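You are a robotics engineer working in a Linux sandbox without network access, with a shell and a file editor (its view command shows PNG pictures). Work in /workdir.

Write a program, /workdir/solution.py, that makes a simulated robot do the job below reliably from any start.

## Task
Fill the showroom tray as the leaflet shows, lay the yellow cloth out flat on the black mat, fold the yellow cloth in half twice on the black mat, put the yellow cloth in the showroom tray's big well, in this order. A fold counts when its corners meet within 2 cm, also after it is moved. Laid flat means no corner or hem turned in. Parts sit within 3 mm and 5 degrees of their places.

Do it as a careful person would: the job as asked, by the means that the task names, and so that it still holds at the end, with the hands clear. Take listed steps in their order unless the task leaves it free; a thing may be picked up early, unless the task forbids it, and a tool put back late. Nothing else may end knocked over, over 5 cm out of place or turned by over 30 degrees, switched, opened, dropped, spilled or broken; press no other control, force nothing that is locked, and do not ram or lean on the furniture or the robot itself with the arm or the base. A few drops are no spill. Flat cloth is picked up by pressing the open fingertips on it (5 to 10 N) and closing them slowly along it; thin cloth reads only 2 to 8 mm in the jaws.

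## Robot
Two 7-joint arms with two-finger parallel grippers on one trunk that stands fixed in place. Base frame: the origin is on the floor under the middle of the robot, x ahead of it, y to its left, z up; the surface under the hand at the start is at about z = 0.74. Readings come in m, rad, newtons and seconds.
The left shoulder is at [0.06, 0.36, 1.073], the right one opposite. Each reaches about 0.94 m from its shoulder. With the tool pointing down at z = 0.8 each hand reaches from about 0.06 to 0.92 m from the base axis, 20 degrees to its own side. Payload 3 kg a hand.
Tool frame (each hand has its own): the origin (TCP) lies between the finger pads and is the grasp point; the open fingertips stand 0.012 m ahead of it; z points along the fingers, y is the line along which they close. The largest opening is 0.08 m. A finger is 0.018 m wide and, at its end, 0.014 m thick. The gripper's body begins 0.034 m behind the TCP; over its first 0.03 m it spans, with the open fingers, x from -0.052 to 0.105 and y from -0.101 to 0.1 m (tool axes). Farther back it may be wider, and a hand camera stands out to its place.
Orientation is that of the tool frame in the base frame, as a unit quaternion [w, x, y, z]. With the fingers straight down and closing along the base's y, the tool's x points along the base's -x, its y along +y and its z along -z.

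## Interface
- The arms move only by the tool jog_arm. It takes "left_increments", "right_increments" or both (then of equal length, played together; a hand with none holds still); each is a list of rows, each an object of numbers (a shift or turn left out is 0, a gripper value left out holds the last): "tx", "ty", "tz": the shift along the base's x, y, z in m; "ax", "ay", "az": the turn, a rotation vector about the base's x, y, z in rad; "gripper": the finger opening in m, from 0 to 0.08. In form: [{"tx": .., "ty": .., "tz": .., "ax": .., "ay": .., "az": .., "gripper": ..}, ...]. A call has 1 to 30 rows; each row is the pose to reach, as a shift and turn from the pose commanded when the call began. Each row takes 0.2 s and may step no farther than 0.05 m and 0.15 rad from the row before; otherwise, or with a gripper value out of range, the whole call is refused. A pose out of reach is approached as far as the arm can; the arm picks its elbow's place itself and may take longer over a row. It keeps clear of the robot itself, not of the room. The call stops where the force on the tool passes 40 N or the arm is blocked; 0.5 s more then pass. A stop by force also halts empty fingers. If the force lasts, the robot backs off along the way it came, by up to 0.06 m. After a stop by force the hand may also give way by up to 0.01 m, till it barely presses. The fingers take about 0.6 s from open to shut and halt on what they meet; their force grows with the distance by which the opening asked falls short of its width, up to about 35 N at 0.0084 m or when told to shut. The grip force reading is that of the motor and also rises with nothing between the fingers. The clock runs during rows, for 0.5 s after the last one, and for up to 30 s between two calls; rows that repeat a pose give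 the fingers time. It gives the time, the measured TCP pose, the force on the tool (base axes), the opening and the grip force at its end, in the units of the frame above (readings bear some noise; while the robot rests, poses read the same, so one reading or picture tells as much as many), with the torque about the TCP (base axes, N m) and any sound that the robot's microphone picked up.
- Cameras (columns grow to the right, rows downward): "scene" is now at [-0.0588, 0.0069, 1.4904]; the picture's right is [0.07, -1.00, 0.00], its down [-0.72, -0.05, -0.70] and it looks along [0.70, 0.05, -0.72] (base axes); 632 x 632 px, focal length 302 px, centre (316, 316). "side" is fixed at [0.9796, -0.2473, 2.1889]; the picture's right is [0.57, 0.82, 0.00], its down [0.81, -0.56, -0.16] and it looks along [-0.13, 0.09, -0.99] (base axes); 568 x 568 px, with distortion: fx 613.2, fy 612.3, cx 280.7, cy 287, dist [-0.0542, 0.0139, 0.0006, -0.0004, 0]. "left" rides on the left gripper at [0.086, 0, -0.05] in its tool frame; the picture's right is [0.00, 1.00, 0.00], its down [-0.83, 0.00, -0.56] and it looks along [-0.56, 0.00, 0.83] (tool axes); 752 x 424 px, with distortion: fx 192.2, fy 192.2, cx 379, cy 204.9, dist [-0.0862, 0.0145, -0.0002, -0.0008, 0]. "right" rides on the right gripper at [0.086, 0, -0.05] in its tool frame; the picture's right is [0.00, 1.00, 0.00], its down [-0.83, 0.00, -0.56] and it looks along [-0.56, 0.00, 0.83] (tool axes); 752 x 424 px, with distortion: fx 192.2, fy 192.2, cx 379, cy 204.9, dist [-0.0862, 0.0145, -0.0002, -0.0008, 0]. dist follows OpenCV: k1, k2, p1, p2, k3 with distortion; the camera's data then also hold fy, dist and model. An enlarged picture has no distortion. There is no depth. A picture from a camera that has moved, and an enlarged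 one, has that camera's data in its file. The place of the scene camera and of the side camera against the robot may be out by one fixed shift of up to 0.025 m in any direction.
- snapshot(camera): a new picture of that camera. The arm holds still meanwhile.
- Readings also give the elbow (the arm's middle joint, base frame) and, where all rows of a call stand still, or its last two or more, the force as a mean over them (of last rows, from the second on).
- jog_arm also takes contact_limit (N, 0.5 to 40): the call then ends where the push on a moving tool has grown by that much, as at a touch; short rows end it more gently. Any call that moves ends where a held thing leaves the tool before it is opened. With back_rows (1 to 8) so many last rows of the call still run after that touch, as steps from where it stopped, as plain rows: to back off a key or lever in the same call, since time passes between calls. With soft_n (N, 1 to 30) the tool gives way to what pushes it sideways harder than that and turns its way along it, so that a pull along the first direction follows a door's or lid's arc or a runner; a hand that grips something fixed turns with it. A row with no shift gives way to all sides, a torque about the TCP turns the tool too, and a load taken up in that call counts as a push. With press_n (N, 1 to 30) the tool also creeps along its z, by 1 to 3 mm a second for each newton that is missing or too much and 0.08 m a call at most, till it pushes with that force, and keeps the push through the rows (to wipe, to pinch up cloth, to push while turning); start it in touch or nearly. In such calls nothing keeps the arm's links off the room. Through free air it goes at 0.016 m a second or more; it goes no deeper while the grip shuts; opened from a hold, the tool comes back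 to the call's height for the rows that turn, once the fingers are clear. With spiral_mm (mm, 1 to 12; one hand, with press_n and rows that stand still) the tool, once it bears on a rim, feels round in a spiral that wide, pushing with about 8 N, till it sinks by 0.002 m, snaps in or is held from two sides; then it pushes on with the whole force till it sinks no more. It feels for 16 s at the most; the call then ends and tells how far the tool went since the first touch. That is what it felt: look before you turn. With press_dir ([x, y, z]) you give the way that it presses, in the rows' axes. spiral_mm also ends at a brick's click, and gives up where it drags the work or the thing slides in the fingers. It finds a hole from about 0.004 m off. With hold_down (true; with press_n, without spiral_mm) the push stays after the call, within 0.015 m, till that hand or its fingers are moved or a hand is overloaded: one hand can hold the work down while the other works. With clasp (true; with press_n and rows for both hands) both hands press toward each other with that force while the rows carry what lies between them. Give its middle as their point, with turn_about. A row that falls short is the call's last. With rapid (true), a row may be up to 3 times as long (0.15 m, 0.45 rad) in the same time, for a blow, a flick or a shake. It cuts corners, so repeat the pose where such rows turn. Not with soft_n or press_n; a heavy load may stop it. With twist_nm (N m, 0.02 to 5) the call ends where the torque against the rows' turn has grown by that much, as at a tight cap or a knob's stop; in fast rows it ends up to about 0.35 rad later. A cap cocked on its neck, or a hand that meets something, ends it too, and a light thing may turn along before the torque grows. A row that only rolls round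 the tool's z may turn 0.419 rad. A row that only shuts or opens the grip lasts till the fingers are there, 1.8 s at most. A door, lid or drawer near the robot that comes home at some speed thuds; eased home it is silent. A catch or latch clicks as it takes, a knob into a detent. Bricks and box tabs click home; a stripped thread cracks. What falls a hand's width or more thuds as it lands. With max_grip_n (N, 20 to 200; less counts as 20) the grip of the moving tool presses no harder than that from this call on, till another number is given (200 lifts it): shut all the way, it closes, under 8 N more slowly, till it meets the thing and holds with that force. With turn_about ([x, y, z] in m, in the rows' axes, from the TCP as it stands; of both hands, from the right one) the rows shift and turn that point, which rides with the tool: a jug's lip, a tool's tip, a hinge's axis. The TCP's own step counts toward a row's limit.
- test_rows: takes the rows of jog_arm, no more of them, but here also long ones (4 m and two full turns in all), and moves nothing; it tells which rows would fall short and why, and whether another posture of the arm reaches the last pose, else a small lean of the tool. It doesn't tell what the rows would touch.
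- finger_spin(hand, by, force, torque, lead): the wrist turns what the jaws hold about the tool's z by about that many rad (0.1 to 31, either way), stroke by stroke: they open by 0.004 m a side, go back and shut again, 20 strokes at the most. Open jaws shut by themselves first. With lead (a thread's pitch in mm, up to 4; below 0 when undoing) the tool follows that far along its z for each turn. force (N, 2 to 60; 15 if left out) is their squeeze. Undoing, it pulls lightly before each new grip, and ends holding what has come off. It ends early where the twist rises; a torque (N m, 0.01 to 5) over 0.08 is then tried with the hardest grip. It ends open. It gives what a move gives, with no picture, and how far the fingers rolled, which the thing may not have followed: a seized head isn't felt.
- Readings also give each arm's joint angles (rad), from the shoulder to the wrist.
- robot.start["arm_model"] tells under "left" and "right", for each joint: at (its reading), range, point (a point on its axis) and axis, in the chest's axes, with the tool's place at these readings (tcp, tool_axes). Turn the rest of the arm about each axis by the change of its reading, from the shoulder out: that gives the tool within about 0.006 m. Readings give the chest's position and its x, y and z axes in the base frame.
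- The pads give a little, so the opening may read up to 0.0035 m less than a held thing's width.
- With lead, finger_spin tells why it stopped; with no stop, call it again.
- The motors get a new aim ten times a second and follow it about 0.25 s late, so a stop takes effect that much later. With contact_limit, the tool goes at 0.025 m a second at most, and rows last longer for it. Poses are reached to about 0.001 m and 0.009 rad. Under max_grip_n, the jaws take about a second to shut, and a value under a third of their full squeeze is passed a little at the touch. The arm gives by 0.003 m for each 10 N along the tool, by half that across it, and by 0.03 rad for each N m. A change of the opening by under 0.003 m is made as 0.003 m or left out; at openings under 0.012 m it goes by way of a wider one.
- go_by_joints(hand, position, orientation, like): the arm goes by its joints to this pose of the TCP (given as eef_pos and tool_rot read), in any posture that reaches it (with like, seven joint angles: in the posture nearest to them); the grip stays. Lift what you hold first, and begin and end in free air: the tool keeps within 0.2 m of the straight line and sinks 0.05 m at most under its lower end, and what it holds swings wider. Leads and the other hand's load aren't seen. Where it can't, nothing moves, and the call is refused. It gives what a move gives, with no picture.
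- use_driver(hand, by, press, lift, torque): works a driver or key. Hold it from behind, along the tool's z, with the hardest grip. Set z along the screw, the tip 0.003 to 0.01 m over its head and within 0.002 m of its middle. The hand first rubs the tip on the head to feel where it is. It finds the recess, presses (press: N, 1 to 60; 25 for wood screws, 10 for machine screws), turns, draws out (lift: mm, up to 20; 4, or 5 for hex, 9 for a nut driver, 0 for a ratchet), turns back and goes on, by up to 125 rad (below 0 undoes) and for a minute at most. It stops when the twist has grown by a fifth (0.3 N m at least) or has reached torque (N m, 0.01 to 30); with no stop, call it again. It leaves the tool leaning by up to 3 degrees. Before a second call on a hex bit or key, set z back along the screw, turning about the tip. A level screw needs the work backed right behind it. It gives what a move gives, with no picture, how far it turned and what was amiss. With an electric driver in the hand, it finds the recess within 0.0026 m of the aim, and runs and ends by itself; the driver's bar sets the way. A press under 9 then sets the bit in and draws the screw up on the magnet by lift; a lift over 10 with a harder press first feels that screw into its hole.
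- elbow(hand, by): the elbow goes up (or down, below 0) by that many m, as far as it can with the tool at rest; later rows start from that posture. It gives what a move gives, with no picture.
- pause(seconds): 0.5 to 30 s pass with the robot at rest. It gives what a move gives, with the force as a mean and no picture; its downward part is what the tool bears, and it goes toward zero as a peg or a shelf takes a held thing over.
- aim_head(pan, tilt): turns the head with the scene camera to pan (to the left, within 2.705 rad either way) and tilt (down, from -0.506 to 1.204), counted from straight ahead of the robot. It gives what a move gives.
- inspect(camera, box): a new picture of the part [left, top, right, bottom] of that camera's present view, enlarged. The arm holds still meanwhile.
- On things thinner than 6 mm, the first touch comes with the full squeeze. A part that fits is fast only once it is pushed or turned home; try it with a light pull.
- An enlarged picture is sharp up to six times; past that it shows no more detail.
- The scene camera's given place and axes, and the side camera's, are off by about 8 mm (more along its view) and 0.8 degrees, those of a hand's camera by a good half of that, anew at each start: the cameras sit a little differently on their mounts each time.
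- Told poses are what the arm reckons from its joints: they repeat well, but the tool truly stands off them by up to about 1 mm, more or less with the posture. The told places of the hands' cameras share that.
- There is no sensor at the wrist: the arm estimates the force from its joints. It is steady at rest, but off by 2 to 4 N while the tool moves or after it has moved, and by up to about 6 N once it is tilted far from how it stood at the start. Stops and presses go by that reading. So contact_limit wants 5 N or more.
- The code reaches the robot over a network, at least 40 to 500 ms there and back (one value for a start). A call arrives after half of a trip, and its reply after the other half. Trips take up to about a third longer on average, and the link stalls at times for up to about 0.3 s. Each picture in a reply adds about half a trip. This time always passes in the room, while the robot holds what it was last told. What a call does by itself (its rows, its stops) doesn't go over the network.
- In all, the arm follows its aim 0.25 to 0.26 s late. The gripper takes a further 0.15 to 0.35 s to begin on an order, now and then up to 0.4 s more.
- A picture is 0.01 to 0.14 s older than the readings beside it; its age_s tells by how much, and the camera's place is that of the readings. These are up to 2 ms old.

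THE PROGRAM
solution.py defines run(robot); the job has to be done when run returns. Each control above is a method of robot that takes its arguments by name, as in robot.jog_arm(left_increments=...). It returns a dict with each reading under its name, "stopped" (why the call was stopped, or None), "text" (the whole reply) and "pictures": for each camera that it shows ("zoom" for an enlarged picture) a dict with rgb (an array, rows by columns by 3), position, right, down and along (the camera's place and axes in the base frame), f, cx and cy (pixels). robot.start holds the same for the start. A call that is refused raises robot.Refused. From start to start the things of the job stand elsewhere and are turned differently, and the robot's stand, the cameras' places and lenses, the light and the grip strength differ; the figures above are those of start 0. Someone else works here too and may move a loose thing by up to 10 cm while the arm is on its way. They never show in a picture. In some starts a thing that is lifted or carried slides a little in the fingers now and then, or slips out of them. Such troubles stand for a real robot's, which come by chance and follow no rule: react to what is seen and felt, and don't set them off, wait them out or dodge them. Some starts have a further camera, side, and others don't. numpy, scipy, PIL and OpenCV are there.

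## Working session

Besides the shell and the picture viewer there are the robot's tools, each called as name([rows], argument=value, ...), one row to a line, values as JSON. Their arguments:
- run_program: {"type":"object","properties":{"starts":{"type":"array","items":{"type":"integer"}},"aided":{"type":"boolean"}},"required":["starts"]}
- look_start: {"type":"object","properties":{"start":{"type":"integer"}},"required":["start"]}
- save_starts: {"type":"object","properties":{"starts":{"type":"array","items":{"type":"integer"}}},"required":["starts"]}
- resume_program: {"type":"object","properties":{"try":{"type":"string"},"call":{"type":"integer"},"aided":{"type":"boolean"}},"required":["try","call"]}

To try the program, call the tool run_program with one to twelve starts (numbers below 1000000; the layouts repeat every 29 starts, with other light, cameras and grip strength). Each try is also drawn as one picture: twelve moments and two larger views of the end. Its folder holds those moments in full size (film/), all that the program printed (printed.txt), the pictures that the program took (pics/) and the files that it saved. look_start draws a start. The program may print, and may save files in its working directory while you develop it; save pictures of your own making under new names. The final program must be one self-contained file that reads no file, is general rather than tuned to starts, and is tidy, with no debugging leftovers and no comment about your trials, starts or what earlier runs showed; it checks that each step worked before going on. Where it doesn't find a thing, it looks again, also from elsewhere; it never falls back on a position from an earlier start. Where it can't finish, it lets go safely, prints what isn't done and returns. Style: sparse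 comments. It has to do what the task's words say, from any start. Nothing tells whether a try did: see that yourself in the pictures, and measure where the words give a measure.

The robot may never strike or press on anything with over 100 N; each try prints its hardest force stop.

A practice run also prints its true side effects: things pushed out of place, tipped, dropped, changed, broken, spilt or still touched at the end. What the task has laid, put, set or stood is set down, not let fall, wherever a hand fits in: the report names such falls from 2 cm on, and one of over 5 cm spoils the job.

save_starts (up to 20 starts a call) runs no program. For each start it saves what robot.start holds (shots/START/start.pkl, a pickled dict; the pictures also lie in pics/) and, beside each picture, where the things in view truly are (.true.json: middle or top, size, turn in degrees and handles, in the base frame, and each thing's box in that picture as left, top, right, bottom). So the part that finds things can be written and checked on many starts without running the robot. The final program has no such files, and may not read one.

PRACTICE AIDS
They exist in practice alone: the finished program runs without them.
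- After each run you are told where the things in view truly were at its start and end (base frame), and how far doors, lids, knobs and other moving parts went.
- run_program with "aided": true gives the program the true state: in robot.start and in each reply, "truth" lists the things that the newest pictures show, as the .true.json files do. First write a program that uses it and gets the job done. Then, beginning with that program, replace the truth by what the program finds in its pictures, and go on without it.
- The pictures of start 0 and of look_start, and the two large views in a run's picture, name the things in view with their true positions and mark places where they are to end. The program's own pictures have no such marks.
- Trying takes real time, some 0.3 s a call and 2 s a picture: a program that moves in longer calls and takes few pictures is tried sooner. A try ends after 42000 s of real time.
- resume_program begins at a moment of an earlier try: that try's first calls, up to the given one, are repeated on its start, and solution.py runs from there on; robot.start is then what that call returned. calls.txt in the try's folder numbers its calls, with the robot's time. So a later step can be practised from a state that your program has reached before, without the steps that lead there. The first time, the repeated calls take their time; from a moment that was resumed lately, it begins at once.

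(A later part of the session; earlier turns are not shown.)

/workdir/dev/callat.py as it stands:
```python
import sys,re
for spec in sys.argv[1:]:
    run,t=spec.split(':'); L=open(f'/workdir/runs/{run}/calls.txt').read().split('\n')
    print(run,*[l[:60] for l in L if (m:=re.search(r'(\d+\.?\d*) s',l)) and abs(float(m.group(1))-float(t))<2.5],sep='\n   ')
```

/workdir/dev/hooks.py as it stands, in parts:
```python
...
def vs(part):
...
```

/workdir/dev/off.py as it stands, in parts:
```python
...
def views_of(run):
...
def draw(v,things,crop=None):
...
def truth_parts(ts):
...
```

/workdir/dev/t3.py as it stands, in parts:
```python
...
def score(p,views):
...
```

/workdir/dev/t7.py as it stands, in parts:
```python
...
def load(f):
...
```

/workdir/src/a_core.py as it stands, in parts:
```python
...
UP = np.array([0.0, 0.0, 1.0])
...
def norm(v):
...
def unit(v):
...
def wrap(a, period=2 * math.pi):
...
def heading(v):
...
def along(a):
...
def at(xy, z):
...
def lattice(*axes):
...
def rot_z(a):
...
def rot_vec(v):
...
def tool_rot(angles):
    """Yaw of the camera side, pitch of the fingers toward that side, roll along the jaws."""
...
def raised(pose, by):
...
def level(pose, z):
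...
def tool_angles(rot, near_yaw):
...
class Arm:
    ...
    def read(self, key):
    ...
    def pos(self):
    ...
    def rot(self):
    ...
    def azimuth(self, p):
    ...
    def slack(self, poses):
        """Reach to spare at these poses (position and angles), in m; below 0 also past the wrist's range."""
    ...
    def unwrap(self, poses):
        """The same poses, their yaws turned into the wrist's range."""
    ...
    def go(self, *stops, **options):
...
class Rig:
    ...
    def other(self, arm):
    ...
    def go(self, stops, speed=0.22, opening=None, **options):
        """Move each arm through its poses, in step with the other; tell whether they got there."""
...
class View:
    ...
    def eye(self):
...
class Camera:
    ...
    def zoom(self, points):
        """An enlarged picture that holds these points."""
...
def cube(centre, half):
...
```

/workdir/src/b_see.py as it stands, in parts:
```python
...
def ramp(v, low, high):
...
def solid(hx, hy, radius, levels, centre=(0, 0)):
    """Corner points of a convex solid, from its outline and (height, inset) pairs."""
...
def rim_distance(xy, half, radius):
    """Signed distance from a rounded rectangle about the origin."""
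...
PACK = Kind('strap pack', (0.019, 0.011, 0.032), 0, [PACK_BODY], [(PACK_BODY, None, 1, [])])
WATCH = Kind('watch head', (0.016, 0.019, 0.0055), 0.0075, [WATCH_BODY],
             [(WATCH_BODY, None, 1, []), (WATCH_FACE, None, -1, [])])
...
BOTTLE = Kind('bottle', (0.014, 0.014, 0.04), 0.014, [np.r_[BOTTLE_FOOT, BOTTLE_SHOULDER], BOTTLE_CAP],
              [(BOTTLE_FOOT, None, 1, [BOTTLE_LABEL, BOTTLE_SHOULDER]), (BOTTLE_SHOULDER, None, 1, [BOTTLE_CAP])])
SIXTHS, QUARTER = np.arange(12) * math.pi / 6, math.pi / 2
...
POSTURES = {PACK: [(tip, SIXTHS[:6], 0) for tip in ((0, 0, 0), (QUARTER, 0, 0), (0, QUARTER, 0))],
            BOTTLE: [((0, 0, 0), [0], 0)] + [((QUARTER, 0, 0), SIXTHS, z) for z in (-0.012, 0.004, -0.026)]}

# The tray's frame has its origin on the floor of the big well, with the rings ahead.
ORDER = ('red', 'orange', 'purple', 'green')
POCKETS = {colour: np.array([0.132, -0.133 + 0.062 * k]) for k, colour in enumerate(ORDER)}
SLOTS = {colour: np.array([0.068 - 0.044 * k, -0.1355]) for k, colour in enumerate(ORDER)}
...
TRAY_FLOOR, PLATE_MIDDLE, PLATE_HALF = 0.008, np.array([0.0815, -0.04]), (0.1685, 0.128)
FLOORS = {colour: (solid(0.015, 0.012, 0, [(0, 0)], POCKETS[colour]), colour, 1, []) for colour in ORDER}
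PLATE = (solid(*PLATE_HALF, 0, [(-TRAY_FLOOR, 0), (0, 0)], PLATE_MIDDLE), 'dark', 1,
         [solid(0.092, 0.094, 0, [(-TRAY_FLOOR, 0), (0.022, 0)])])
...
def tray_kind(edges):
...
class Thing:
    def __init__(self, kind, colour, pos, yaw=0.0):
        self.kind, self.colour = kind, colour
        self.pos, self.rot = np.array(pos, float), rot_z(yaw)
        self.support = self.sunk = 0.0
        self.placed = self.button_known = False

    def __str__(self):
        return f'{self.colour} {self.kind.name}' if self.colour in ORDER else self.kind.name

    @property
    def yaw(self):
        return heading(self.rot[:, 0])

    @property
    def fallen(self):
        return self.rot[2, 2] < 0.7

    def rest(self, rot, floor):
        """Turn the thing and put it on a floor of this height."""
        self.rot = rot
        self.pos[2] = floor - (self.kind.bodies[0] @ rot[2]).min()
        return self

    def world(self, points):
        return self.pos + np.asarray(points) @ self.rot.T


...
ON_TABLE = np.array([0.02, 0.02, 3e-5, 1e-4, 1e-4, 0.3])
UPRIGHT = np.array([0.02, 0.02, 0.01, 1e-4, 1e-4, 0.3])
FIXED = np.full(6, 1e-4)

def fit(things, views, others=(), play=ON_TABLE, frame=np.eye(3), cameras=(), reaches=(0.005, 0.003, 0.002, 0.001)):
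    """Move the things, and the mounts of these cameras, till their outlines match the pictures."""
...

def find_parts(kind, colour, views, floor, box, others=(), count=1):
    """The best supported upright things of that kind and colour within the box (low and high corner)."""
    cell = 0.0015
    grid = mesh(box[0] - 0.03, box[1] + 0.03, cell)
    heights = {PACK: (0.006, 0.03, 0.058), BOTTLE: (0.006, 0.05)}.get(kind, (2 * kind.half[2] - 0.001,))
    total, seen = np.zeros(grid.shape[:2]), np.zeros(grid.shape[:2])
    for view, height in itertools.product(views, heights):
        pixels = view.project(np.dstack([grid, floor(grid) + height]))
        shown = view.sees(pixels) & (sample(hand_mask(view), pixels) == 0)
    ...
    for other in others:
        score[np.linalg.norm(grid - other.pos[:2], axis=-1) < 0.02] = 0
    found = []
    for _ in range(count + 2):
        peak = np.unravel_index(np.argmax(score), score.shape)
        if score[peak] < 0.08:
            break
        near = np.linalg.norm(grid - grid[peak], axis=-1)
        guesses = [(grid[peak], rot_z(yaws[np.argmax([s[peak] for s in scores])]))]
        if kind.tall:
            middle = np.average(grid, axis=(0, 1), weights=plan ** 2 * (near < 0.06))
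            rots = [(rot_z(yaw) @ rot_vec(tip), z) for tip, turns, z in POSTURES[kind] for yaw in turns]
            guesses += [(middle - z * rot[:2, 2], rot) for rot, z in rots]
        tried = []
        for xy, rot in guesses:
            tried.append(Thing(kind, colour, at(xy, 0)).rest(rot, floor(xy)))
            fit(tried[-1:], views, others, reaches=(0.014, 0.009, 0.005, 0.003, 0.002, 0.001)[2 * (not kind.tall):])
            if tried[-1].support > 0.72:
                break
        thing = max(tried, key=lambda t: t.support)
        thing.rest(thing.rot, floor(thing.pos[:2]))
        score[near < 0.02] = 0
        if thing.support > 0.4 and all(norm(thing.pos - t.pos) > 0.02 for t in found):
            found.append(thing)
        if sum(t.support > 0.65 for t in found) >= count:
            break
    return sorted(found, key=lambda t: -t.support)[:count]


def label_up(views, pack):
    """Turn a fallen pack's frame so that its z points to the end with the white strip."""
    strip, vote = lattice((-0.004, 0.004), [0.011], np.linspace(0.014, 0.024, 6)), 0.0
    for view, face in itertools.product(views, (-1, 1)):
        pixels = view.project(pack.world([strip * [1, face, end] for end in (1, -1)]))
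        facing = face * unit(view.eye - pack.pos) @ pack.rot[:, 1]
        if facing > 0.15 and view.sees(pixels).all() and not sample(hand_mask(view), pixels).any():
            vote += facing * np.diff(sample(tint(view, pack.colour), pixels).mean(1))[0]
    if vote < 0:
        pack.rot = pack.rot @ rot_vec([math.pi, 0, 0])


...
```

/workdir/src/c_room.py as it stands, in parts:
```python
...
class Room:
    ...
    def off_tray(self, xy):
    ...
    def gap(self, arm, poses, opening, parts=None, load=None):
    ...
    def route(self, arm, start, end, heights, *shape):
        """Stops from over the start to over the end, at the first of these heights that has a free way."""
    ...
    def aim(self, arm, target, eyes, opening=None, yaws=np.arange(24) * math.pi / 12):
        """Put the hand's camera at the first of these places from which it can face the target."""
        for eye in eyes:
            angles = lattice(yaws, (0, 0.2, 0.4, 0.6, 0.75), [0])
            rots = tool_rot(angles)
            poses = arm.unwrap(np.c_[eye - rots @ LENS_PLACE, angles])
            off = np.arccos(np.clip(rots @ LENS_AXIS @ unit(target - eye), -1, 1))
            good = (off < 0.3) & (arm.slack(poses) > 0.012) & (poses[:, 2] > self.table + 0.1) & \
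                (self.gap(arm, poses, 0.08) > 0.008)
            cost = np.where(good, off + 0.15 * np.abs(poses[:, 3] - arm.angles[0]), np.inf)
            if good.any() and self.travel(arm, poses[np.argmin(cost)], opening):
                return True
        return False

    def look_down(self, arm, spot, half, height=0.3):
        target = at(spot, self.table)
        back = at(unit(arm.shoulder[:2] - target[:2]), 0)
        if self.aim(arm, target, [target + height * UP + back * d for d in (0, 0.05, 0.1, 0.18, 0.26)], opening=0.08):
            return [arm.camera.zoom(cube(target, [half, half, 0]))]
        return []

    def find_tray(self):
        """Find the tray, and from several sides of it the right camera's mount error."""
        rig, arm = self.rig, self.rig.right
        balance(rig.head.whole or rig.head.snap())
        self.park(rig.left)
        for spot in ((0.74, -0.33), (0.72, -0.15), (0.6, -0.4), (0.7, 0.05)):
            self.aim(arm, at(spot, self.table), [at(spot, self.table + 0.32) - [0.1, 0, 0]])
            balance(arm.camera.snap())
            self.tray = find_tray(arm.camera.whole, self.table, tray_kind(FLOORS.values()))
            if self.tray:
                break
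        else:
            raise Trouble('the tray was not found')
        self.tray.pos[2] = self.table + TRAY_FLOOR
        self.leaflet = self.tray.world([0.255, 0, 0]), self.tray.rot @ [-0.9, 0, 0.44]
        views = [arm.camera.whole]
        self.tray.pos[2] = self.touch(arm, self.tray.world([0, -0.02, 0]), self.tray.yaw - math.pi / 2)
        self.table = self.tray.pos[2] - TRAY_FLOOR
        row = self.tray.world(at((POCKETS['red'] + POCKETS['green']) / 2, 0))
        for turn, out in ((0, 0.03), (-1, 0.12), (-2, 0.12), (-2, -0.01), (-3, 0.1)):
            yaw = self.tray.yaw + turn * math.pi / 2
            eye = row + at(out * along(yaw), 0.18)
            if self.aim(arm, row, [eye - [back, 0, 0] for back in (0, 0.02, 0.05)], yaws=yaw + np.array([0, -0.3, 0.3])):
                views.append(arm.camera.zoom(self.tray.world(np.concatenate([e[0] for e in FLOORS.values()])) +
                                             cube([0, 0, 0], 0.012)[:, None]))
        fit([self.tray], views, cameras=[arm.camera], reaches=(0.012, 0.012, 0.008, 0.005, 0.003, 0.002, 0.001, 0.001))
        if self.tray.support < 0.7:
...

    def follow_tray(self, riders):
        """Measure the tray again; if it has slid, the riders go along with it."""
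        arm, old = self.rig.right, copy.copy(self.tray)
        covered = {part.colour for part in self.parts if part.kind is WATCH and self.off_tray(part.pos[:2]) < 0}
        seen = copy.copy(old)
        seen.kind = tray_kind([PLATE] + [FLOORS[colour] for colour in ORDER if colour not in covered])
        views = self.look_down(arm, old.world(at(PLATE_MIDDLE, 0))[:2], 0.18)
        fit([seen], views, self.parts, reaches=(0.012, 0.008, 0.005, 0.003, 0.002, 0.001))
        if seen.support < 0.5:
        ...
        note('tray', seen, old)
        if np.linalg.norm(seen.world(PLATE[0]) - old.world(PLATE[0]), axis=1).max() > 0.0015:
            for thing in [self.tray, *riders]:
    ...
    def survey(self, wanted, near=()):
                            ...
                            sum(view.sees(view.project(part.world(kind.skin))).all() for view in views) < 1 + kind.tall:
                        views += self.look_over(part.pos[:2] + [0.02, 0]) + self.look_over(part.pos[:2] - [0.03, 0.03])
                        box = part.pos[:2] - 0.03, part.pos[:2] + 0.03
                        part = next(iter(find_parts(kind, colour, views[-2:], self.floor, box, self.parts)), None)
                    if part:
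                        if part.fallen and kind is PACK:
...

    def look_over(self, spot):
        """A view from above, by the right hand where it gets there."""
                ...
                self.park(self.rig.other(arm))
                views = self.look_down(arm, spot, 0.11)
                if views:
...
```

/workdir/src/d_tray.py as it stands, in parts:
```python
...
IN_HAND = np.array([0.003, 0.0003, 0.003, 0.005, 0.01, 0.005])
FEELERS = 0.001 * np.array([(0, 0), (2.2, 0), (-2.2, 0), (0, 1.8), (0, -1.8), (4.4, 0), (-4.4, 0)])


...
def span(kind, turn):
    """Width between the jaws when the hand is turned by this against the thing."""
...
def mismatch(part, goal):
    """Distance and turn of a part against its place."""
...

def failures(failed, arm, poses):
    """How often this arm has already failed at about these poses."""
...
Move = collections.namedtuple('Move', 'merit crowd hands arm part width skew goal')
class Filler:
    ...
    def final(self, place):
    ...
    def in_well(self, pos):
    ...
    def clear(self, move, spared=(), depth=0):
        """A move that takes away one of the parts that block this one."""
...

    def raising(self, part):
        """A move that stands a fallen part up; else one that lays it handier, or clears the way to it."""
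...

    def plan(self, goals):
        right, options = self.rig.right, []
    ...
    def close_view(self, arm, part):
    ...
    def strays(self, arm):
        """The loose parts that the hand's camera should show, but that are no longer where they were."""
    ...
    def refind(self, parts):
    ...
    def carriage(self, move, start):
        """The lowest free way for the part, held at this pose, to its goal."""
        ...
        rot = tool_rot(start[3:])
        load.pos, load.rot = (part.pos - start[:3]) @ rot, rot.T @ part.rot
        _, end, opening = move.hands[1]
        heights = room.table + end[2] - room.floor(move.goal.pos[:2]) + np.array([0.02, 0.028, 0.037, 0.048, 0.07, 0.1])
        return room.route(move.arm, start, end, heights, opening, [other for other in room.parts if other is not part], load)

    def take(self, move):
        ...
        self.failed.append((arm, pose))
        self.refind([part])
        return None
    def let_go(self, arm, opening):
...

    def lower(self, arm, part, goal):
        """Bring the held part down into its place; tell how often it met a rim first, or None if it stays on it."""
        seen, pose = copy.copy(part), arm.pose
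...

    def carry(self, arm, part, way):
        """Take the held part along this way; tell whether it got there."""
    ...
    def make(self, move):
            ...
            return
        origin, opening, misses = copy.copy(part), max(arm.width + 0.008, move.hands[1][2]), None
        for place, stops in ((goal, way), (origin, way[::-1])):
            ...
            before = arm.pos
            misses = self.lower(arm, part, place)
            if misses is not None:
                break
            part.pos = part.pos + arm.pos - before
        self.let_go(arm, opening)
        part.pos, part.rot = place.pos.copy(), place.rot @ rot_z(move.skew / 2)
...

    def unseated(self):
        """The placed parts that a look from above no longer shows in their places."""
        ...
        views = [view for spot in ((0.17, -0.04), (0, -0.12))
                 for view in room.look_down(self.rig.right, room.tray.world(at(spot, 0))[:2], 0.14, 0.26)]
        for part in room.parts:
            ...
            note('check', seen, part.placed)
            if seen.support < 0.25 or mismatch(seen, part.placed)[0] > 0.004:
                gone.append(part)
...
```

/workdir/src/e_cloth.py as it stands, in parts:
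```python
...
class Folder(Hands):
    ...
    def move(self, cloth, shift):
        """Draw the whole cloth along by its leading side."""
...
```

```bash
cd /workdir && grep -ln "spiral" dev/* src/* runs/*/calls.txt 2>/dev/null | head; grep -n "spiral" -r runs/*/log.txt runs/*/printed.txt 2>/dev/null | cut -c1-260 | head -20; python3 dev/callat.py 048_start118:530 048_start117:495; grep -n "MOVE\|lowered" runs/048_start118/log.txt | grep "pack" | cut -c1-150 | head -40
```

```text
runs/018_start65/log.txt:10:117   spiral charger [-0.0012 -0.0005  0.0007] [0.2, 0.0, 1.8]
runs/018_start68/log.txt:61:467   spiral purple watch head [-0.001  -0.0009 -0.0003] [1.4, 1.4, 1.4]
runs/018_start68/log.txt:76:554   spiral orange strap pack [-0.0057  0.0001  0.0022] [0.8, 1.0, 0.9]
runs/018_start68/log.txt:83:584   spiral green strap pack [-0.004   0.0004 -0.0002] [-0.1, 0.8, 1.2]
runs/018_start75/log.txt:51:440   spiral green strap pack [-0.0052  0.0018 -0.0004] [-2.5, 2.0, -1.3]
runs/018_start75/log.txt:58:473   spiral red strap pack [-0.0003  0.0009  0.0002] [-1.5, 2.2, -0.2]
runs/018_start75/log.txt:65:509   spiral purple strap pack [ 0.0062  0.0008 -0.0002] [-0.6, 1.4, 2.0]
runs/018_start89/log.txt:38:331   spiral orange watch head [0.0022 0.0037 0.0003] [5.1, -7.5, 7.5]
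runs/018_start89/log.txt:45:357   spiral orange watch head [0.0003 0.0033 0.0004] [1.3, -0.7, 0.7]
runs/018_start89/log.txt:52:383   spiral orange watch head [ 0.0004  0.0035 -0.0002] [0.3, -1.1, 1.8]
runs/018_start89/log.txt:59:410   spiral orange watch head [ 0.0003  0.0025 -0.0002] [0.1, 0.1, 0.9]
runs/018_start89/log.txt:65:436   spiral orange watch head [ 0.0002  0.0038 -0.0004] [0.9, -1.3, 1.2]
runs/018_start89/log.txt:71:464   spiral orange watch head [ 0.0014  0.0025 -0.0005] [-0.7, -1.6, -0.7]
runs/018_start89/log.txt:78:491   spiral orange watch head [ 0.0014  0.0031 -0.0003] [-0.3, 0.2, -1.3]
runs/018_start89/log.txt:85:520   spiral orange watch head [ 0.0009  0.0034 -0.0005] [1.2, -1.0, 0.2]
runs/018_start89/log.txt:91:545   spiral orange watch head [-0.0008  0.0023 -0.0003] [0.6, -0.8, 0.9]
runs/018_start89/log.txt:110:679   spiral red watch head [-0.0052  0.0011 -0.0003] [-1.0, -6.8, 7.9]
runs/018_start89/log.txt:116:708   spiral red watch head [-0.006  -0.0005 -0.001 ] [-0.7, -2.2, -0.7]
runs/018_start89/log.txt:123:744   spiral red watch head [-0.0035 -0.0001  0.0027] [-2.0, -2.9, 7.2]
048_start118
   320 527.6 s jog_arm
   321 529.0 s jog_arm
   322 529.7 s jog_arm
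   323 530.7 s jog_arm
   324 532.0 s jog_arm
048_start117
   290 495.1 s jog_arm
   291 495.3 s inspect
   292 496.9 s jog_arm
16:154 MOVE right purple strap pack [ 0.6978 -0.0011] yaw -3.4 pitch 0.2 0.2 -> [ 0.6321 -0.2813  0.8002 -3.6652]
18:175   lowered purple strap pack [-0.0003  0.      0.0001] [1.0, -1.1, 0.4]
37:283 MOVE right red strap pack [ 0.7536 -0.0264] yaw -1.8 pitch 0.0 0.0 -> [ 0.6329 -0.3912  0.8002 -2.0944]
39:309   lowered red strap pack [-0.0003 -0.0004  0.0001] [0.8, 0.4, -0.1]
41:312 MOVE right orange strap pack [ 0.8131 -0.075 ] yaw -0.7 pitch 0.5 0.5 -> [ 0.6871 -0.2809  0.8002 -2.618 ]
43:330   lowered orange strap pack [-0.     -0.0002 -0.    ] [-0.2, 0.0, 1.3]
53:385 MOVE right green strap pack [ 0.8275 -0.1345] yaw -0.1 pitch 0.2 0.2 -> [ 0.6325 -0.3362  0.8002 -1.0472]
55:407   lowered green strap pack [0.0008 0.0003 0.0001] [-2.3, 0.7, -0.6]
65:460 MOVE right red strap pack [ 0.6329 -0.3916] yaw -2.1 pitch 0.0 0.0 -> [ 0.7565 -0.4709  0.8002 -1.5637]
68:475   lowered red strap pack [-0.0004  0.0002  0.0121] [0.5, -1.7, -2.3]
70:479   lowered red strap pack [0.0005 0.0002 0.0139] [-0.9, 0.3, 0.4]
71:482   lowered red strap pack [ 0.     -0.0001  0.0002] [-0.7, -3.8, 0.0]
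74:487 MOVE right green strap pack [ 0.6327 -0.3357] yaw -4.2 pitch 0.0 0.0 -> [ 0.6245 -0.4718  0.8002 -4.7053]
77:505   lowered green strap pack [ 0.001  -0.0008  0.0139] [-0.3, -1.6, 1.6]
78:509   lowered green strap pack [0.     0.0003 0.0003] [-0.1, -0.7, 0.3]
81:513 MOVE right green strap pack [ 0.6239 -0.4698] yaw -1.5 pitch 0.0 0.0 -> [ 0.6257 -0.4722  0.8002 -1.5597]
84:529   lowered green strap pack [-0.0001 -0.      0.0138] [-0.6, -0.5, -1.8]
86:532   lowered green strap pack [ 0.0002 -0.0002  0.0139] [-0.7, -0.9, -1.8]
88:535   lowered green strap pack [-0.0001  0.0006  0.0128] [-0.5, 0.5, 1.2]
90:538   lowered green strap pack [ 0.0006 -0.0003  0.0139] [-1.8, -1.1, -1.2]
92:542   lowered green strap pack [-0.0001  0.0009  0.0132] [1.5, 0.6, 0.9]
94:545   lowered green strap pack [0.0006 0.0002 0.0138] [0.8, -1.0, -0.8]
96:548   lowered green strap pack [-0.0001 -0.001   0.0136] [1.4, -1.5, -1.8]
98:553   lowered green strap pack [-0.0002 -0.      0.0001] [1.9, -1.5, 1.2]
101:557 MOVE right green strap pack [ 0.6241 -0.4697] yaw -1.5 pitch 0.0 0.0 -> [ 0.6257 -0.4722  0.8002 -1.5597]
104:568   lowered green strap pack [ 0.0004 -0.0006  0.0142] [0.5, 1.0, -0.2]
106:571   lowered green strap pack [ 0.0005 -0.0001  0.0138] [0.5, -0.9, -0.8]
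108:574   lowered green strap pack [-0.0008  0.0001  0.0125] [0.1, -1.0, -0.2]
110:577   lowered green strap pack [ 0.0003 -0.0005  0.014 ] [-0.3, -1.6, -0.6]
112:580   lowered green strap pack [0.0004 0.0009 0.0123] [-0.4, 1.6, 0.1]
114:583   lowered green strap pack [ 0.0004 -0.0009  0.0139] [-1.3, -0.6, -1.1]
116:587   lowered green strap pack [-0.0006 -0.0005  0.0129] [-1.2, -2.0, 0.1]
118:592   lowered green strap pack [0.0001 0.0005 0.0001] [0.4, -1.1, 0.9]
121:596 MOVE right green strap pack [ 0.6239 -0.4695] yaw -1.5 pitch 0.0 0.0 -> [ 0.6257 -0.4722  0.8002 -1.5597]
124:607   lowered green strap pack [ 0.0005 -0.0001  0.0135] [-2.0, -2.4, -1.7]
126:610   lowered green strap pack [ 0.0003 -0.0001  0.0138] [-0.4, -1.7, 0.9]
128:615   lowered green strap pack [-0.0005 -0.0004  0.    ] [-2.3, -0.5, 0.9]
131:619 MOVE right purple strap pack [ 0.6334 -0.281 ] yaw -0.5 pitch 0.2 0.2 -> [ 0.6697 -0.4717  0.8002  0.0111]
134:638   lowered purple strap pack [-0.0002 -0.0009  0.0139] [0.5, 0.2, -0.7]
136:641   lowered purple strap pack [0.0003 0.0001 0.0138] [-0.7, 0.1, -1.6]
```

```bash
cd /workdir && cp -r src dev/src_048 && python3 - <<'EOF'
def sub(p,*pairs):
    s=open(p).read()
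    for a,b in pairs:
        assert s.count(a)==1,(s.count(a),a)
        s=s.replace(a,b)
    open(p,'w').write(s)
def cut(p,a,b,new):
    s=open(p).read(); i=s.index(a); j=s.index(b,i); open(p,'w').write(s[:i]+new+s[j:])
sub('src/b_see.py',
('''            BOTTLE: [((0, 0, 0), [0], 0)] + [((QUARTER, 0, 0), SIXTHS, z) for z in (-0.012, 0.004, -0.026)]}
''','''            BOTTLE: [((0, 0, 0), [0], 0)] + [((QUARTER, 0, 0), SIXTHS, z) for z in (-0.012, 0.004, -0.026)]}
LEANS = {PACK: [(tip, SIXTHS, 0) for tip in ((0.7, 0, 0), (0, 0.7, 0))], BOTTLE: [((0.8, 0, 0), SIXTHS, -0.012)]}
'''),
('''PLATE = (solid''','''SLOT_WALLS = [solid(*half, 0, [(0, 0), (0.014, 0)], side * np.array(middle)) for side in (-1, 1)
              for half, middle in (((0.0015, 0.023), (0.0135, 0)), ((0.015, 0.0015), (0, 0.0215)))]
LABELS = {colour: (solid(0.0092, 0.016, 0, [(0, 0)], slot), colour, 1, SLOT_WALLS + at(slot, 0))
          for colour, slot in SLOTS.items()}
PLATE = (solid'''),
("return self.rot[2, 2] < 0.7","return self.rot[2, 2] < 0.98"),
('''FIXED = np''','''LOOSE = np.array([0.02, 0.02, 0.015, 0.3, 0.3, 0.3])
FIXED = np'''),
)
cut('src/b_see.py',"        guesses = [(grid[peak], rot_z","        score[near < 0.02] = 0",'''        guesses = [(grid[peak], rot_z(yaws[np.argmax([s[peak] for s in scores])]))]
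        middle = np.average(grid, axis=(0, 1), weights=plan ** 2 * (near < 0.06))
        guesses += postures(POSTURES.get(kind, []), middle)
        thing = best_fit([Thing(kind, colour, at(xy, 0)).rest(rot, floor(xy)) for xy, rot in guesses], views, others)
        thing.rest(thing.rot, floor(thing.pos[:2]))
        if kind.tall and thing.support < 0.65 and (plan * (near < 0.06)).sum() * cell ** 2 > 0.0005:
            guesses = [(thing.pos, thing.rot)] + guesses + postures(LEANS[kind], middle)
            leaning = best_fit([Thing(kind, colour, at(xy, 0)).rest(rot, floor(xy[:2]) + 0.01) for xy, rot in guesses],
                               views, others, LOOSE)
            if leaning.support > thing.support + 0.12 and leaning.lowest > floor(leaning.pos[:2]) - 0.012:
                thing = leaning
''')
sub('src/b_see.py',
('''def find_parts(kind''','''def postures(choices, middle):
    rots = [(rot_z(yaw) @ rot_vec(tip), z) for tip, turns, z in choices for yaw in turns]
    return [(middle - z * rot[:2, 2], rot) for rot, z in rots]


def best_fit(guesses, views, others, play=ON_TABLE, frame=np.eye(3)):
    for thing in guesses:
        reaches = (0.014, 0.009, 0.005, 0.003, 0.002, 0.001)[2 * (not thing.kind.tall):]
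        fit([thing], views, others, play, frame, reaches=reaches)
        if thing.support > 0.72:
            break
    return max(guesses, key=lambda thing: thing.support)


def find_parts(kind'''),
('''    def rest(self, rot, floor):
        """Turn the thing and put it on a floor of this height."""
        self.rot = rot
        self.pos[2] = floor - (self.kind.bodies[0] @ rot[2]).min()
        return self
''','''    @property
    def lowest(self):
        return self.world(self.kind.bodies[0])[:, 2].min()

    def rest(self, rot, floor):
        """Turn the thing and put it on a floor of this height."""
        self.rot = rot
        self.pos[2] += floor - self.lowest
        return self
'''))
EOF
cat > /tmp/v.py <<'EOF'
import sys; sys.path.insert(0,'/workdir/dev')
from off import *
ims=[]
for run,t0,t1,col in (('048_start126',571,582,'red'),('048_start139',484,490,'orange'),('048_start117',528,533,'green'),('048_start117',1108,1113,'green')):
    V,c=views_of(run); vs=[v for t,v in V if t0<=int(t.split('@')[1])<=t1 and 'look_over' in t]
    for v in vs: v.camera.mount,v.camera.gain=v.saved
    ts=vs[0].things; tr=[x for x in ts if x['name']==col+' strap pack'][0]; w=np.array([x for x in ts if 'well' in x['name']][0]['top'])
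    others=[p for p in truth_parts(ts) if not(p.kind is PACK and p.colour==col)]
    floor=lambda xy: 0.74+0.008*(rim_distance(xy-w[:2]-PLATE_MIDDLE,PLATE_HALF,0)<0)
    c0=np.array(tr['centre'][:2]); t=time.time()
    r=find_parts(PACK,col,vs,floor,(c0-0.13,c0+0.13),others)
    print(run,len(vs),tr['centre'],tr['tilt'],[(p.pos,round(math.degrees(math.acos(p.rot[2,2]))),p.support) for p in r],time.time()-t)
    for v in vs[:2]: ims.append(cv2.resize(draw(v,r),(376*2,212*2))[:,176:576])
cv2.imwrite('/workdir/tmp/m1.png',np.vstack([np.hstack(ims[k:k+4]) for k in range(0,len(ims),4)]))
EOF
python3 /tmp/v.py
```

```text
048_start126 6 [0.716, -0.297, 0.776] 63 [(array([ 0.7165, -0.2967,  0.7758]), 65, np.float32(0.5905512))] 5.833549737930298
048_start139 2 [0.676, -0.343, 0.777] 97 [(array([ 0.676 , -0.3438,  0.78  ]), 88, np.float32(0.72789866))] 0.3663628101348877
048_start117 2 [0.621, -0.398, 0.773] 90 [(array([ 0.6221, -0.3975,  0.776 ]), 95, np.float32(0.836663))] 0.48802971839904785
048_start117 2 [0.647, -0.396, 0.773] 90 [(array([ 0.6472, -0.3953,  0.7762]), 91, np.float32(0.91189426))] 0.35563135147094727
```

View /workdir/tmp/m1.png

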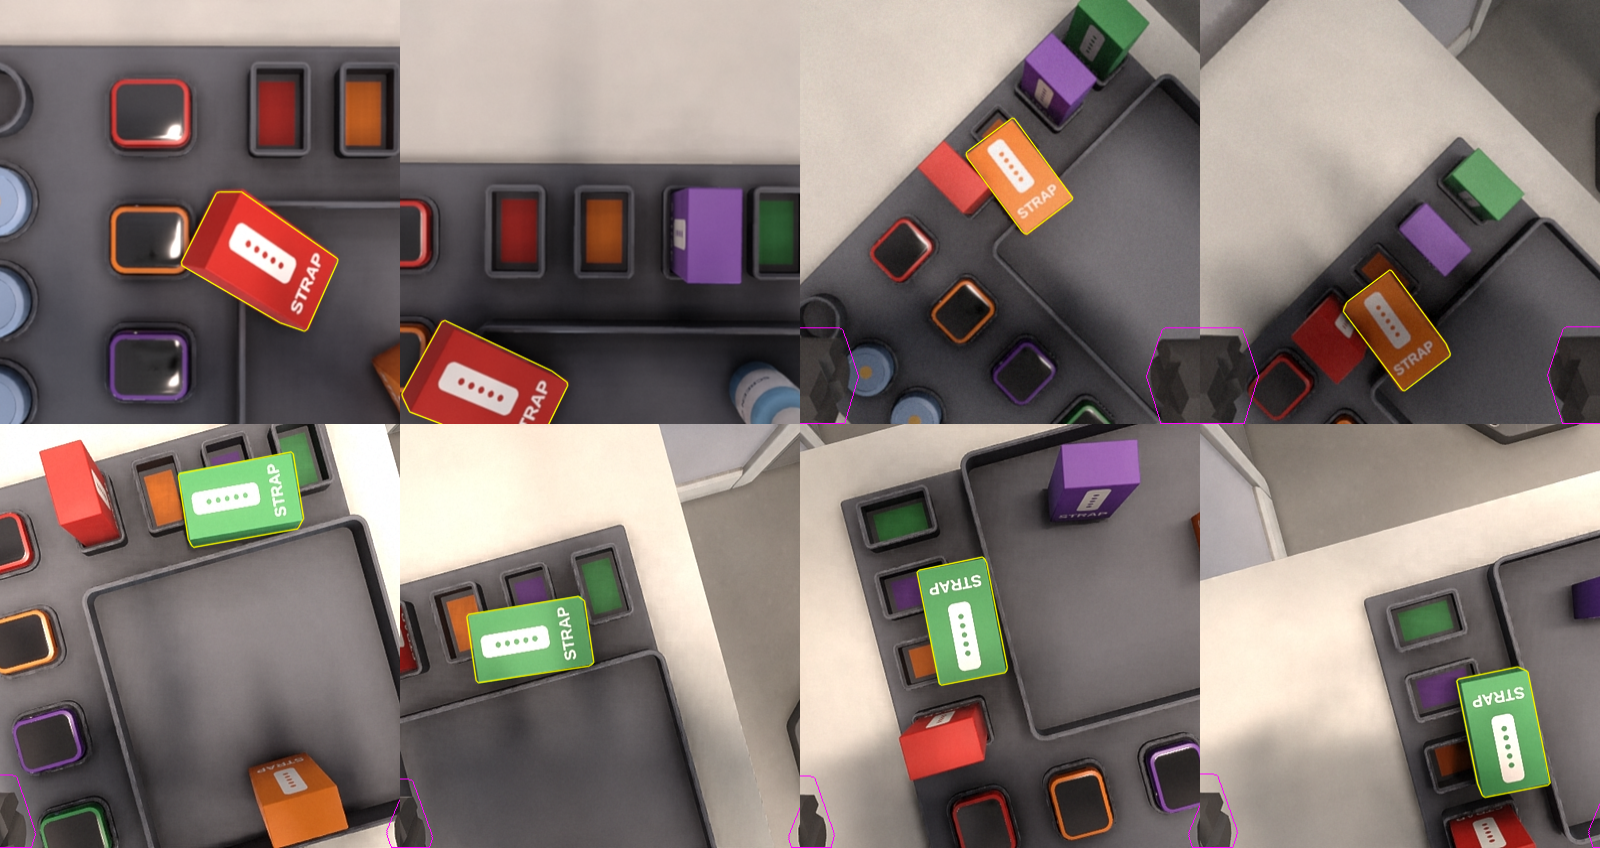

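```bash
cd /workdir && cat > dev/ed.py <<'EOF'
def sub(p,*pairs):
    s=open(p).read()
    for a,b in pairs:
        assert s.count(a)==1,(s.count(a),a)
        s=s.replace(a,b)
    open(p,'w').write(s)
def cut(p,a,b,new):
    s=open(p).read(); i=s.index(a); j=s.index(b,i); open(p,'w').write(s[:i]+new+s[j:])
EOF
python3 - <<'EOF'
import sys; sys.path.insert(0,'dev')
from ed import *
sub('src/b_see.py',
('''    if vote < 0:
        pack.rot''','''    if vote + 0.01 * pack.rot[2, 2] < 0:
        pack.rot'''))
sub('src/c_room.py',
('''    def look_down(self, arm, spot, half, height=0.3):''','''    def look_down(self, arm, spot, half, over=0.3 * UP):'''),
("[target + height * UP + back * d","[target + over + back * d"),
('''    def look_over(self, spot):''','''    def look_over(self, spot, half=0.11, over=0.3 * UP):'''),
("views = self.look_down(arm, spot, 0.11)","views = self.look_down(arm, spot, half, over)"),
('''                        views += self.look_over(part.pos[:2] + [0.02, 0]) + self.look_over(part.pos[:2] - [0.03, 0.03])
                        box = part.pos[:2] - 0.03, part.pos[:2] + 0.03
                        part = next(iter(find_parts(kind, colour, views[-2:], self.floor, box, self.parts)), None)
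''','''                        close = [view for over in ((0.06, 0, 0.26), (-0.06, 0.07, 0.26), (-0.06, -0.07, 0.26))
                                 for view in self.look_over(part.pos[:2], 0.08, np.array(over))]
                        views, box = views + close, (part.pos[:2] - 0.03, part.pos[:2] + 0.03)
                        part = next(iter(find_parts(kind, colour, close or views, self.floor, box, self.parts)), None)
'''),
('''        row = self.tray.world(at((POCKETS['red'] + POCKETS['green']) / 2, 0))
        for turn, out in ((0, 0.03), (-1, 0.12), (-2, 0.12), (-2, -0.01), (-3, 0.1)):
            yaw = self.tray.yaw + turn * math.pi / 2
            eye = row + at(out * along(yaw), 0.18)
            if self.aim(arm, row, [eye - [back, 0, 0] for back in (0, 0.02, 0.05)], yaws=yaw + np.array([0, -0.3, 0.3])):
                views.append(arm.camera.zoom(self.tray.world(np.concatenate([e[0] for e in FLOORS.values()])) +
                                             cube([0, 0, 0], 0.012)[:, None]))
''','''        for marks, turn, out in ((FLOORS, 0, 0.03), (LABELS, 0, 0.04), (LABELS, -1, 0.06), (FLOORS, -1, 0.12),
                                 (FLOORS, -2, 0.12), (FLOORS, -2, -0.01), (FLOORS, -3, 0.1), (LABELS, -3, 0.06)):
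            row, yaw = self.tray.world([mark[0] for mark in marks.values()]).reshape(-1, 3), self.tray.yaw + turn * QUARTER
            eye = row.mean(0) + at(out * along(yaw), 0.18)
            if self.aim(arm, row.mean(0), [eye - [back, 0, 0] for back in (0, 0.02, 0.05)], yaws=yaw + np.array([0, -0.3, 0.3])):
                views.append(arm.camera.zoom(row + cube([0, 0, 0], 0.012)[:, None]))
        self.tray.kind = tray_kind([*FLOORS.values(), *LABELS.values()])
'''),
('''        covered = {part.colour for part in self.parts if part.kind is WATCH and self.off_tray(part.pos[:2]) < 0}
        seen = copy.copy(old)
        seen.kind = tray_kind([PLATE] + [FLOORS[colour] for colour in ORDER if colour not in covered])
''','''        covered = {(part.kind, part.colour) for part in self.parts if self.off_tray(part.pos[:2]) < 0}
        seen = copy.copy(old)
        seen.kind = tray_kind([PLATE] + [marks[colour] for kind, marks in ((WATCH, FLOORS), (PACK, LABELS))
                                         for colour in ORDER if (kind, colour) not in covered])
'''),
(".max() > 0.0015:",".max() > 0.0028:"))
p='src/d_tray.py'
sub(p,
('''FEELERS = 0.001 * np.array([(0, 0), (2.2, 0), (-2.2, 0), (0, 1.8), (0, -1.8), (4.4, 0), (-4.4, 0)])
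''','''PIVOTED = np.array([0.008, 0.0003, 0.008, 0.005, 0.2, 0.005])
'''),
('''def failures(failed''','''def next_feeler(tries):
    """Where the pocket most likely is, given these (offset, height) misses; close to it a part sinks into the chamfer."""
    if not tries:
        return np.zeros(2)
    spots = 0.001 * lattice(np.arange(-5, 5.1, 0.5), np.arange(-4, 4.1, 0.5))
    offsets, heights = map(np.array, zip(*tries))
    off = np.abs(spots[:, None] - offsets).max(-1)
    rims = heights + np.clip(0.0024 - off, 0, 0.0018)
    rims -= rims.sum(1, keepdims=True) / (len(tries) + 1)
    cost = ((spots / [0.002, 0.0016]) ** 2).sum(1) + np.minimum((rims / 0.0006) ** 2, 5).sum(1) + 8 * (off < 0.0009).sum(1)
    return spots[np.argmin(cost)]


def failures(failed'''),
('''        load.pos, load.rot = (part.pos - start[:3]) @ rot, rot.T @ part.rot
        _, end, opening = move.hands[1]
        heights = room.table + end[2] - room.floor(move.goal.pos[:2]) + np.array([0.02, 0.028, 0.037, 0.048, 0.07, 0.1])
        return room.route(move.arm, start, end, heights, opening, [other for other in room.parts if other is not part], load)
''','''        load.pos, load.rot = (part.pos - start[:3] - 0.007 * part.kind.tall * UP) @ rot, rot.T @ part.rot
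        _, end, opening = move.hands[1]
        heights = room.table + end[2] - room.floor(move.goal.pos[:2]) + np.array([0.02, 0.028, 0.037, 0.044, 0.055, 0.075, 0.1])
        others = [other for other in room.parts if other is not part]
        return room.route(move.arm, start, end, heights[heights > start[2] + 0.003], opening, others, load)
'''),
("0.14, 0.26)]","0.14, 0.26 * UP)]"),
("mismatch(seen, part.placed)[0] > 0.004:","mismatch(seen, part.placed)[0] > 0.004 + 0.002 * part.kind.tall:"))
cut(p,"    def raising(self","    def plan(self",'''    def crosswise(self, part):
        """Hand poses and widths for a fallen part, with the jaws across it and first near its top."""
        kind, top = part.kind, part.rot[:, 2]
        sides = [(unit(np.cross(UP, top)), span(kind, 0))] if kind.round else \\
            [(part.rot[:, k], 2 * kind.half[k]) for k in np.argsort(np.abs(part.rot[2, :2])) if abs(part.rot[2, k]) < 0.75]
        for end, (side, width), rise, pitch, sign in itertools.product(
                (1, 0, -1), sides, (0, 0.006, 0.011), (0, -0.2, -0.35, 0.3, 0.55), (1, -1)):
            ahead = unit(np.cross(UP, sign * side))
            rot = np.c_[ahead, sign * side, np.cross(ahead, sign * side)]
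            grip = part.pos + end * top * (kind.half[2] - 0.01) - rise * rot[:, 2]
            grip[2] = max(grip[2], self.room.floor(grip[:2]) + 0.017)
            yield np.r_[grip, tool_angles(rot @ rot_vec([0, pitch, 0]), 0)], width

    def righting(self, move, tips, spots):
        """The move, ended at a free spot where the part stands (tip 0) or lies with its top toward the shoulder."""
        room, part, (arm, start, opening) = self.room, move.part, move.hands[0]
        rot, others = tool_rot(start[3:]), [other for other in room.parts if other is not part]
        ahead, _, down = part.rot[:, 2] @ rot
        for tip, spot, turn in itertools.product(tips, spots, (0, 0.5, -0.3, 1.0, 2.0, 3.0)):
            pitch = wrap(math.atan2(ahead, -down) + tip)
            if not -0.4 < pitch < (0.8 if tip else 1.4) or turn > 1 and (tip or pitch > 0.8) or \\
                    tip and (self.in_well(spot) or any(norm(other.pos - spot) < 0.075 for other in others)):
                continue
            angles = arm.azimuth(spot) + arm.side * turn + math.pi * (tip < 0), pitch, 0
            swing = tool_rot(angles) @ rot.T
            goal = Thing(part.kind, part.colour, spot).rest(swing @ part.rot, room.floor(spot[:2]))
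            end = arm.unwrap(np.r_[goal.pos + swing @ (start[:3] - part.pos), angles])
            if arm.slack(end) > 0.03 and not failures(self.failed, arm, end) and room.gap(arm, end, opening, others)[0] > 0.003:
                ended = move._replace(hands=[move.hands[0], (arm, end, opening)], goal=goal)
                if self.carriage(ended, start):
                    return ended
        return None

    def raising(self, part):
        """A move that stands a fallen part up; else one that lays it handier, or clears the way to it."""
        room, moves = self.room, []
        others, spots = [other for other in room.parts if other is not part], self.spots(part)
        for (pose, width), arm in itertools.product(self.crosswise(part), self.rig.arms[::-1]):
            start, opening = arm.unwrap(pose), width + 0.011 + 0.02 * abs(pose[5])
            if min(arm.slack([start, raised(start, 0.09)])) > 0.004 and failures(self.failed, arm, start) < 2:
                gaps = room.gaps(arm, start, opening, others)
                crowd = tuple(other for other in others if gaps[other][0] < 0.002)
                moves += [Move(0, crowd, [(arm, start, opening)], arm, part, width, 0, None)] * bool(gaps[None][0] > 0.001)
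        high = [move for move in moves if (move.hands[0][1][:3] - part.pos) @ part.rot[:, 2] > 0.01]
        tries = [(move, [0]) for move in high] + [(move, [-QUARTER, QUARTER]) for move in moves]
        found = next(filter(None, (self.righting(move, tips, spots) for move, tips in tries if not move.crowd)), None)
        blocked = {move.crowd: move for move in moves[::-1] if move.crowd}
        return found or next(filter(None, (self.clear(blocked[crowd]) for crowd in sorted(blocked, key=len))), None)

''')
cut(p,"    def lower(self","    def carry(self",'''    def look_in_hand(self, arm, part):
        """See how the held part has slid or swung between the fingers."""
        view, seen = self.close_view(arm, part), copy.copy(part)
        fit([seen], [view], play=IN_HAND, frame=arm.rot, reaches=(0.008, 0.006, 0.004, 0.002, 0.001, 0.001))
        if part.kind.tall and seen.support < 0.55:
            guesses = []
            for swing, slide in itertools.product((0, 0.3, -0.3, 0.6, -0.6, 0.9, -0.9, 1.2, -1.2), (0.011, 0)):
                guess, turn = copy.copy(part), rot_vec(swing * arm.rot[:, 1])
                guess.pos, guess.rot = arm.pos + turn @ (part.pos - arm.pos) + slide * arm.rot[:, 2], turn @ part.rot
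                guesses.append(guess)
            swung = best_fit(guesses, [view], (), PIVOTED, arm.rot)
            if swung.support > seen.support + 0.1:
                seen, part.rot = swung, swung.rot
        note('in hand', part, seen, arm)
        slide = (seen.pos - part.pos) * (seen.support > 0.35)
        part.pos = part.pos + slide * ramp(np.array([norm(slide[:2])] * 2 + [abs(slide[2])]), 0.0012, 0.0025)

    def lower(self, arm, part, goal):
        """Bring the held part down into its place; tell how often it met a rim first, or None if it stays on it."""
        pose, before, tries = arm.pose, arm.pos, []
        foot = part.pos + (goal.rot[:, 2] - part.rot[:, 2]) * part.kind.half[2] * self.final(goal)
        offset = (foot - arm.pos) @ arm.rot * [1, 0, 1]
        while len(tries) < 12:
            feeler = next_feeler(tries)
            pose[:3] = goal.pos - tool_rot(pose[3:]) @ offset + rot_z(pose[3]) @ at(feeler, 0)
            above = raised(pose, part.kind.rim + 0.003)
            if tries:
                arm.go(level(arm.pose, max(arm.pos[2] + 0.002, above[2])), speed=0.03)
            if arm.go(level(pose, max(arm.pos[2] - 0.003, above[2])), above, speed=0.05, contact_limit=8):
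                arm.go(pose, speed=0.012, contact_limit=6)
            note('lowered', part, arm.pos - pose[:3], feeler * 1000)
            height = arm.pos[2] - pose[2]
            if arm.lost or height < 0.55 * part.kind.rim or not self.final(goal):
                return len(tries)
            tries.append((feeler + ((arm.pos - pose[:3]) @ rot_z(pose[3]))[:2], height - part.kind.rim))
            if min(above for _, above in tries[-2:]) > 0.005 and len(tries) > 1:
                break
        part.pos = part.pos + arm.pos - before
        return None

''')
cut(p,"        origin, opening, misses = copy","    def unseated",'''        origin, opening, place, misses = copy.copy(part), max(arm.width + 0.008, move.hands[1][2]), goal, None
        part.placed = False
        for _ in range(4):
            if not self.carry(arm, part, way):
                note('carry failed', part, arm.width, self.rig.last['stopped'])
                self.failed += [(arm, move.hands[1][1])] * (not arm.lost)
                self.let_go(arm, move.hands[0][2])
                self.refind([part])
                return
            self.look_in_hand(arm, part)
            held = move._replace(hands=[(arm, arm.pose, opening)])
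            rescue = part.rot[:, 2] @ place.rot[:, 2] < 0.99 and self.righting(held, [0, -QUARTER, QUARTER], self.spots(part))
            if rescue:
                note('move', rescue)
                place, way = rescue.goal, self.carriage(rescue, arm.pose)
                continue
            misses = self.lower(arm, part, place)
            if misses is not None:
                break
            place, way = origin, way[::-1]
        self.let_go(arm, opening)
        part.pos, part.rot = place.pos.copy(), place.rot @ rot_z(move.skew / 2)
        part.sunk = (room.tray.pos[2] + part.kind.rim + 0.001) * self.final(place)
        fit([part], [self.close_view(arm, part)], room.parts, reaches=(0.006, 0.005, 0.003, 0.002, 0.001, 0.001))
        note('set down', part, place, mismatch(part, place))
        play = 0.0027 + 0.0018 * part.kind.tall
        if self.final(goal) and (place is not goal or mismatch(part, goal)[0] > 0.8 * play):
            self.follow_tray(part)
        off, turned = mismatch(part, goal)
        if part.support < 0.3:
            self.refind([part] + self.strays(arm))
        elif self.final(goal) and off < play and turned < 0.075:
            part.placed = goal

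''')
sub(p,("self.refind([part] + self.strays(arm))","self.refind([part])"),("        origin, opening, place, misses = copy.copy(part), max(arm.width + 0.008, move.hands[1][2]), goal, None\n","        origin, opening, place = copy.copy(part), max(arm.width + 0.008, move.hands[1][2]), goal\n"),
('''            misses = self.lower(arm, part, place)
            if misses is not None:
                break
''','''            if self.lower(arm, part, place):
                break
'''),("tell how often it met a rim first, or None if it stays on it","tell whether it went in, feeling about if it meets a rim"),
("                return len(tries)\n","                return True\n"),("        part.pos = part.pos + arm.pos - before\n        return None","        part.pos = part.pos + arm.pos - before\n        return False"),
("min(above for _, above in tries[-2:]) > 0.005 and len(tries) > 1","len(tries) > 1 and min(excess for _, excess in tries) > 0.005"))
EOF
cat > /tmp/v.py <<'EOF'
import sys; sys.path.insert(0,'/workdir/dev')
from off import *
# feeler search on a toy model
rng=np.random.default_rng(0); N=[]
for _ in range(600):
    c=rng.normal(0,0.0013,2); ref=rng.normal(0,0.0004); tries=[]
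    for k in range(13):
        f=next_feeler(tries); g=f+rng.normal(0,0.0003,2); d=np.abs(g+rng.normal(0,0.0002,2)-c).max()
        if d<0.0008: break
        tries.append((g,ref-np.clip(0.0025-d,0,0.0019)+rng.normal(0,0.0002)))
    N.append(k)
print(np.bincount(N))
# in-hand pivots
def note(*a): print('   ',a[0],a[2].pos,round(math.degrees(math.acos(a[2].rot[2,2]))),round(a[2].support,2))
class A: pass
ims=[]
for run in ('048_start126','048_start119'):
  V,c=views_of(run)
  for tag,v in V:
    if not tag.startswith('close_view/lower'): continue
    v.camera.mount,v.camera.gain=v.saved; pos,rot,w=v.hands['right']
    tr=min(v.things,key=lambda x:norm(np.array(x.get('centre',[9,9,9]))-pos))
    if 'pack' not in tr['name']: continue
    arm=A(); arm.pos,arm.rot=pos,rot; F=A(); F.close_view=lambda *a: v
    part=Thing(PACK,tr['name'].split()[0],pos-[0,0,0.02],heading(rot[:,0])+QUARTER*(w>0.03))
    print(tag,tr['centre'],tr['tilt']); Filler.look_in_hand(F,arm,part)
    if tr['tilt']>3: ims.append(draw(v,[part])[:,176:576])
cv2.imwrite('/workdir/tmp/m1.png',np.hstack(ims))
EOF
python3 /tmp/v.py
```

```text
[127  81  94 107  73  37  23  21  11   8   3   3  12]
close_view/lower@133 [0.584, -0.18, 0.809] 1Traceback (most recent call last):
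  File "/tmp/v.py", line 26, in <module>
    print(tag,tr['centre'],tr['tilt']); Filler.look_in_hand(F,arm,part)
                                        ~~~~~~~~~~~~~~~~~~~^^^^^^^^^^^^
  File "/workdir/src/d_tray.py", line 380, in look_in_hand
    note('in hand', part, seen, arm)
    ^^^^
NameError: name 'note' is not defined. Did you mean: 'None'?
```

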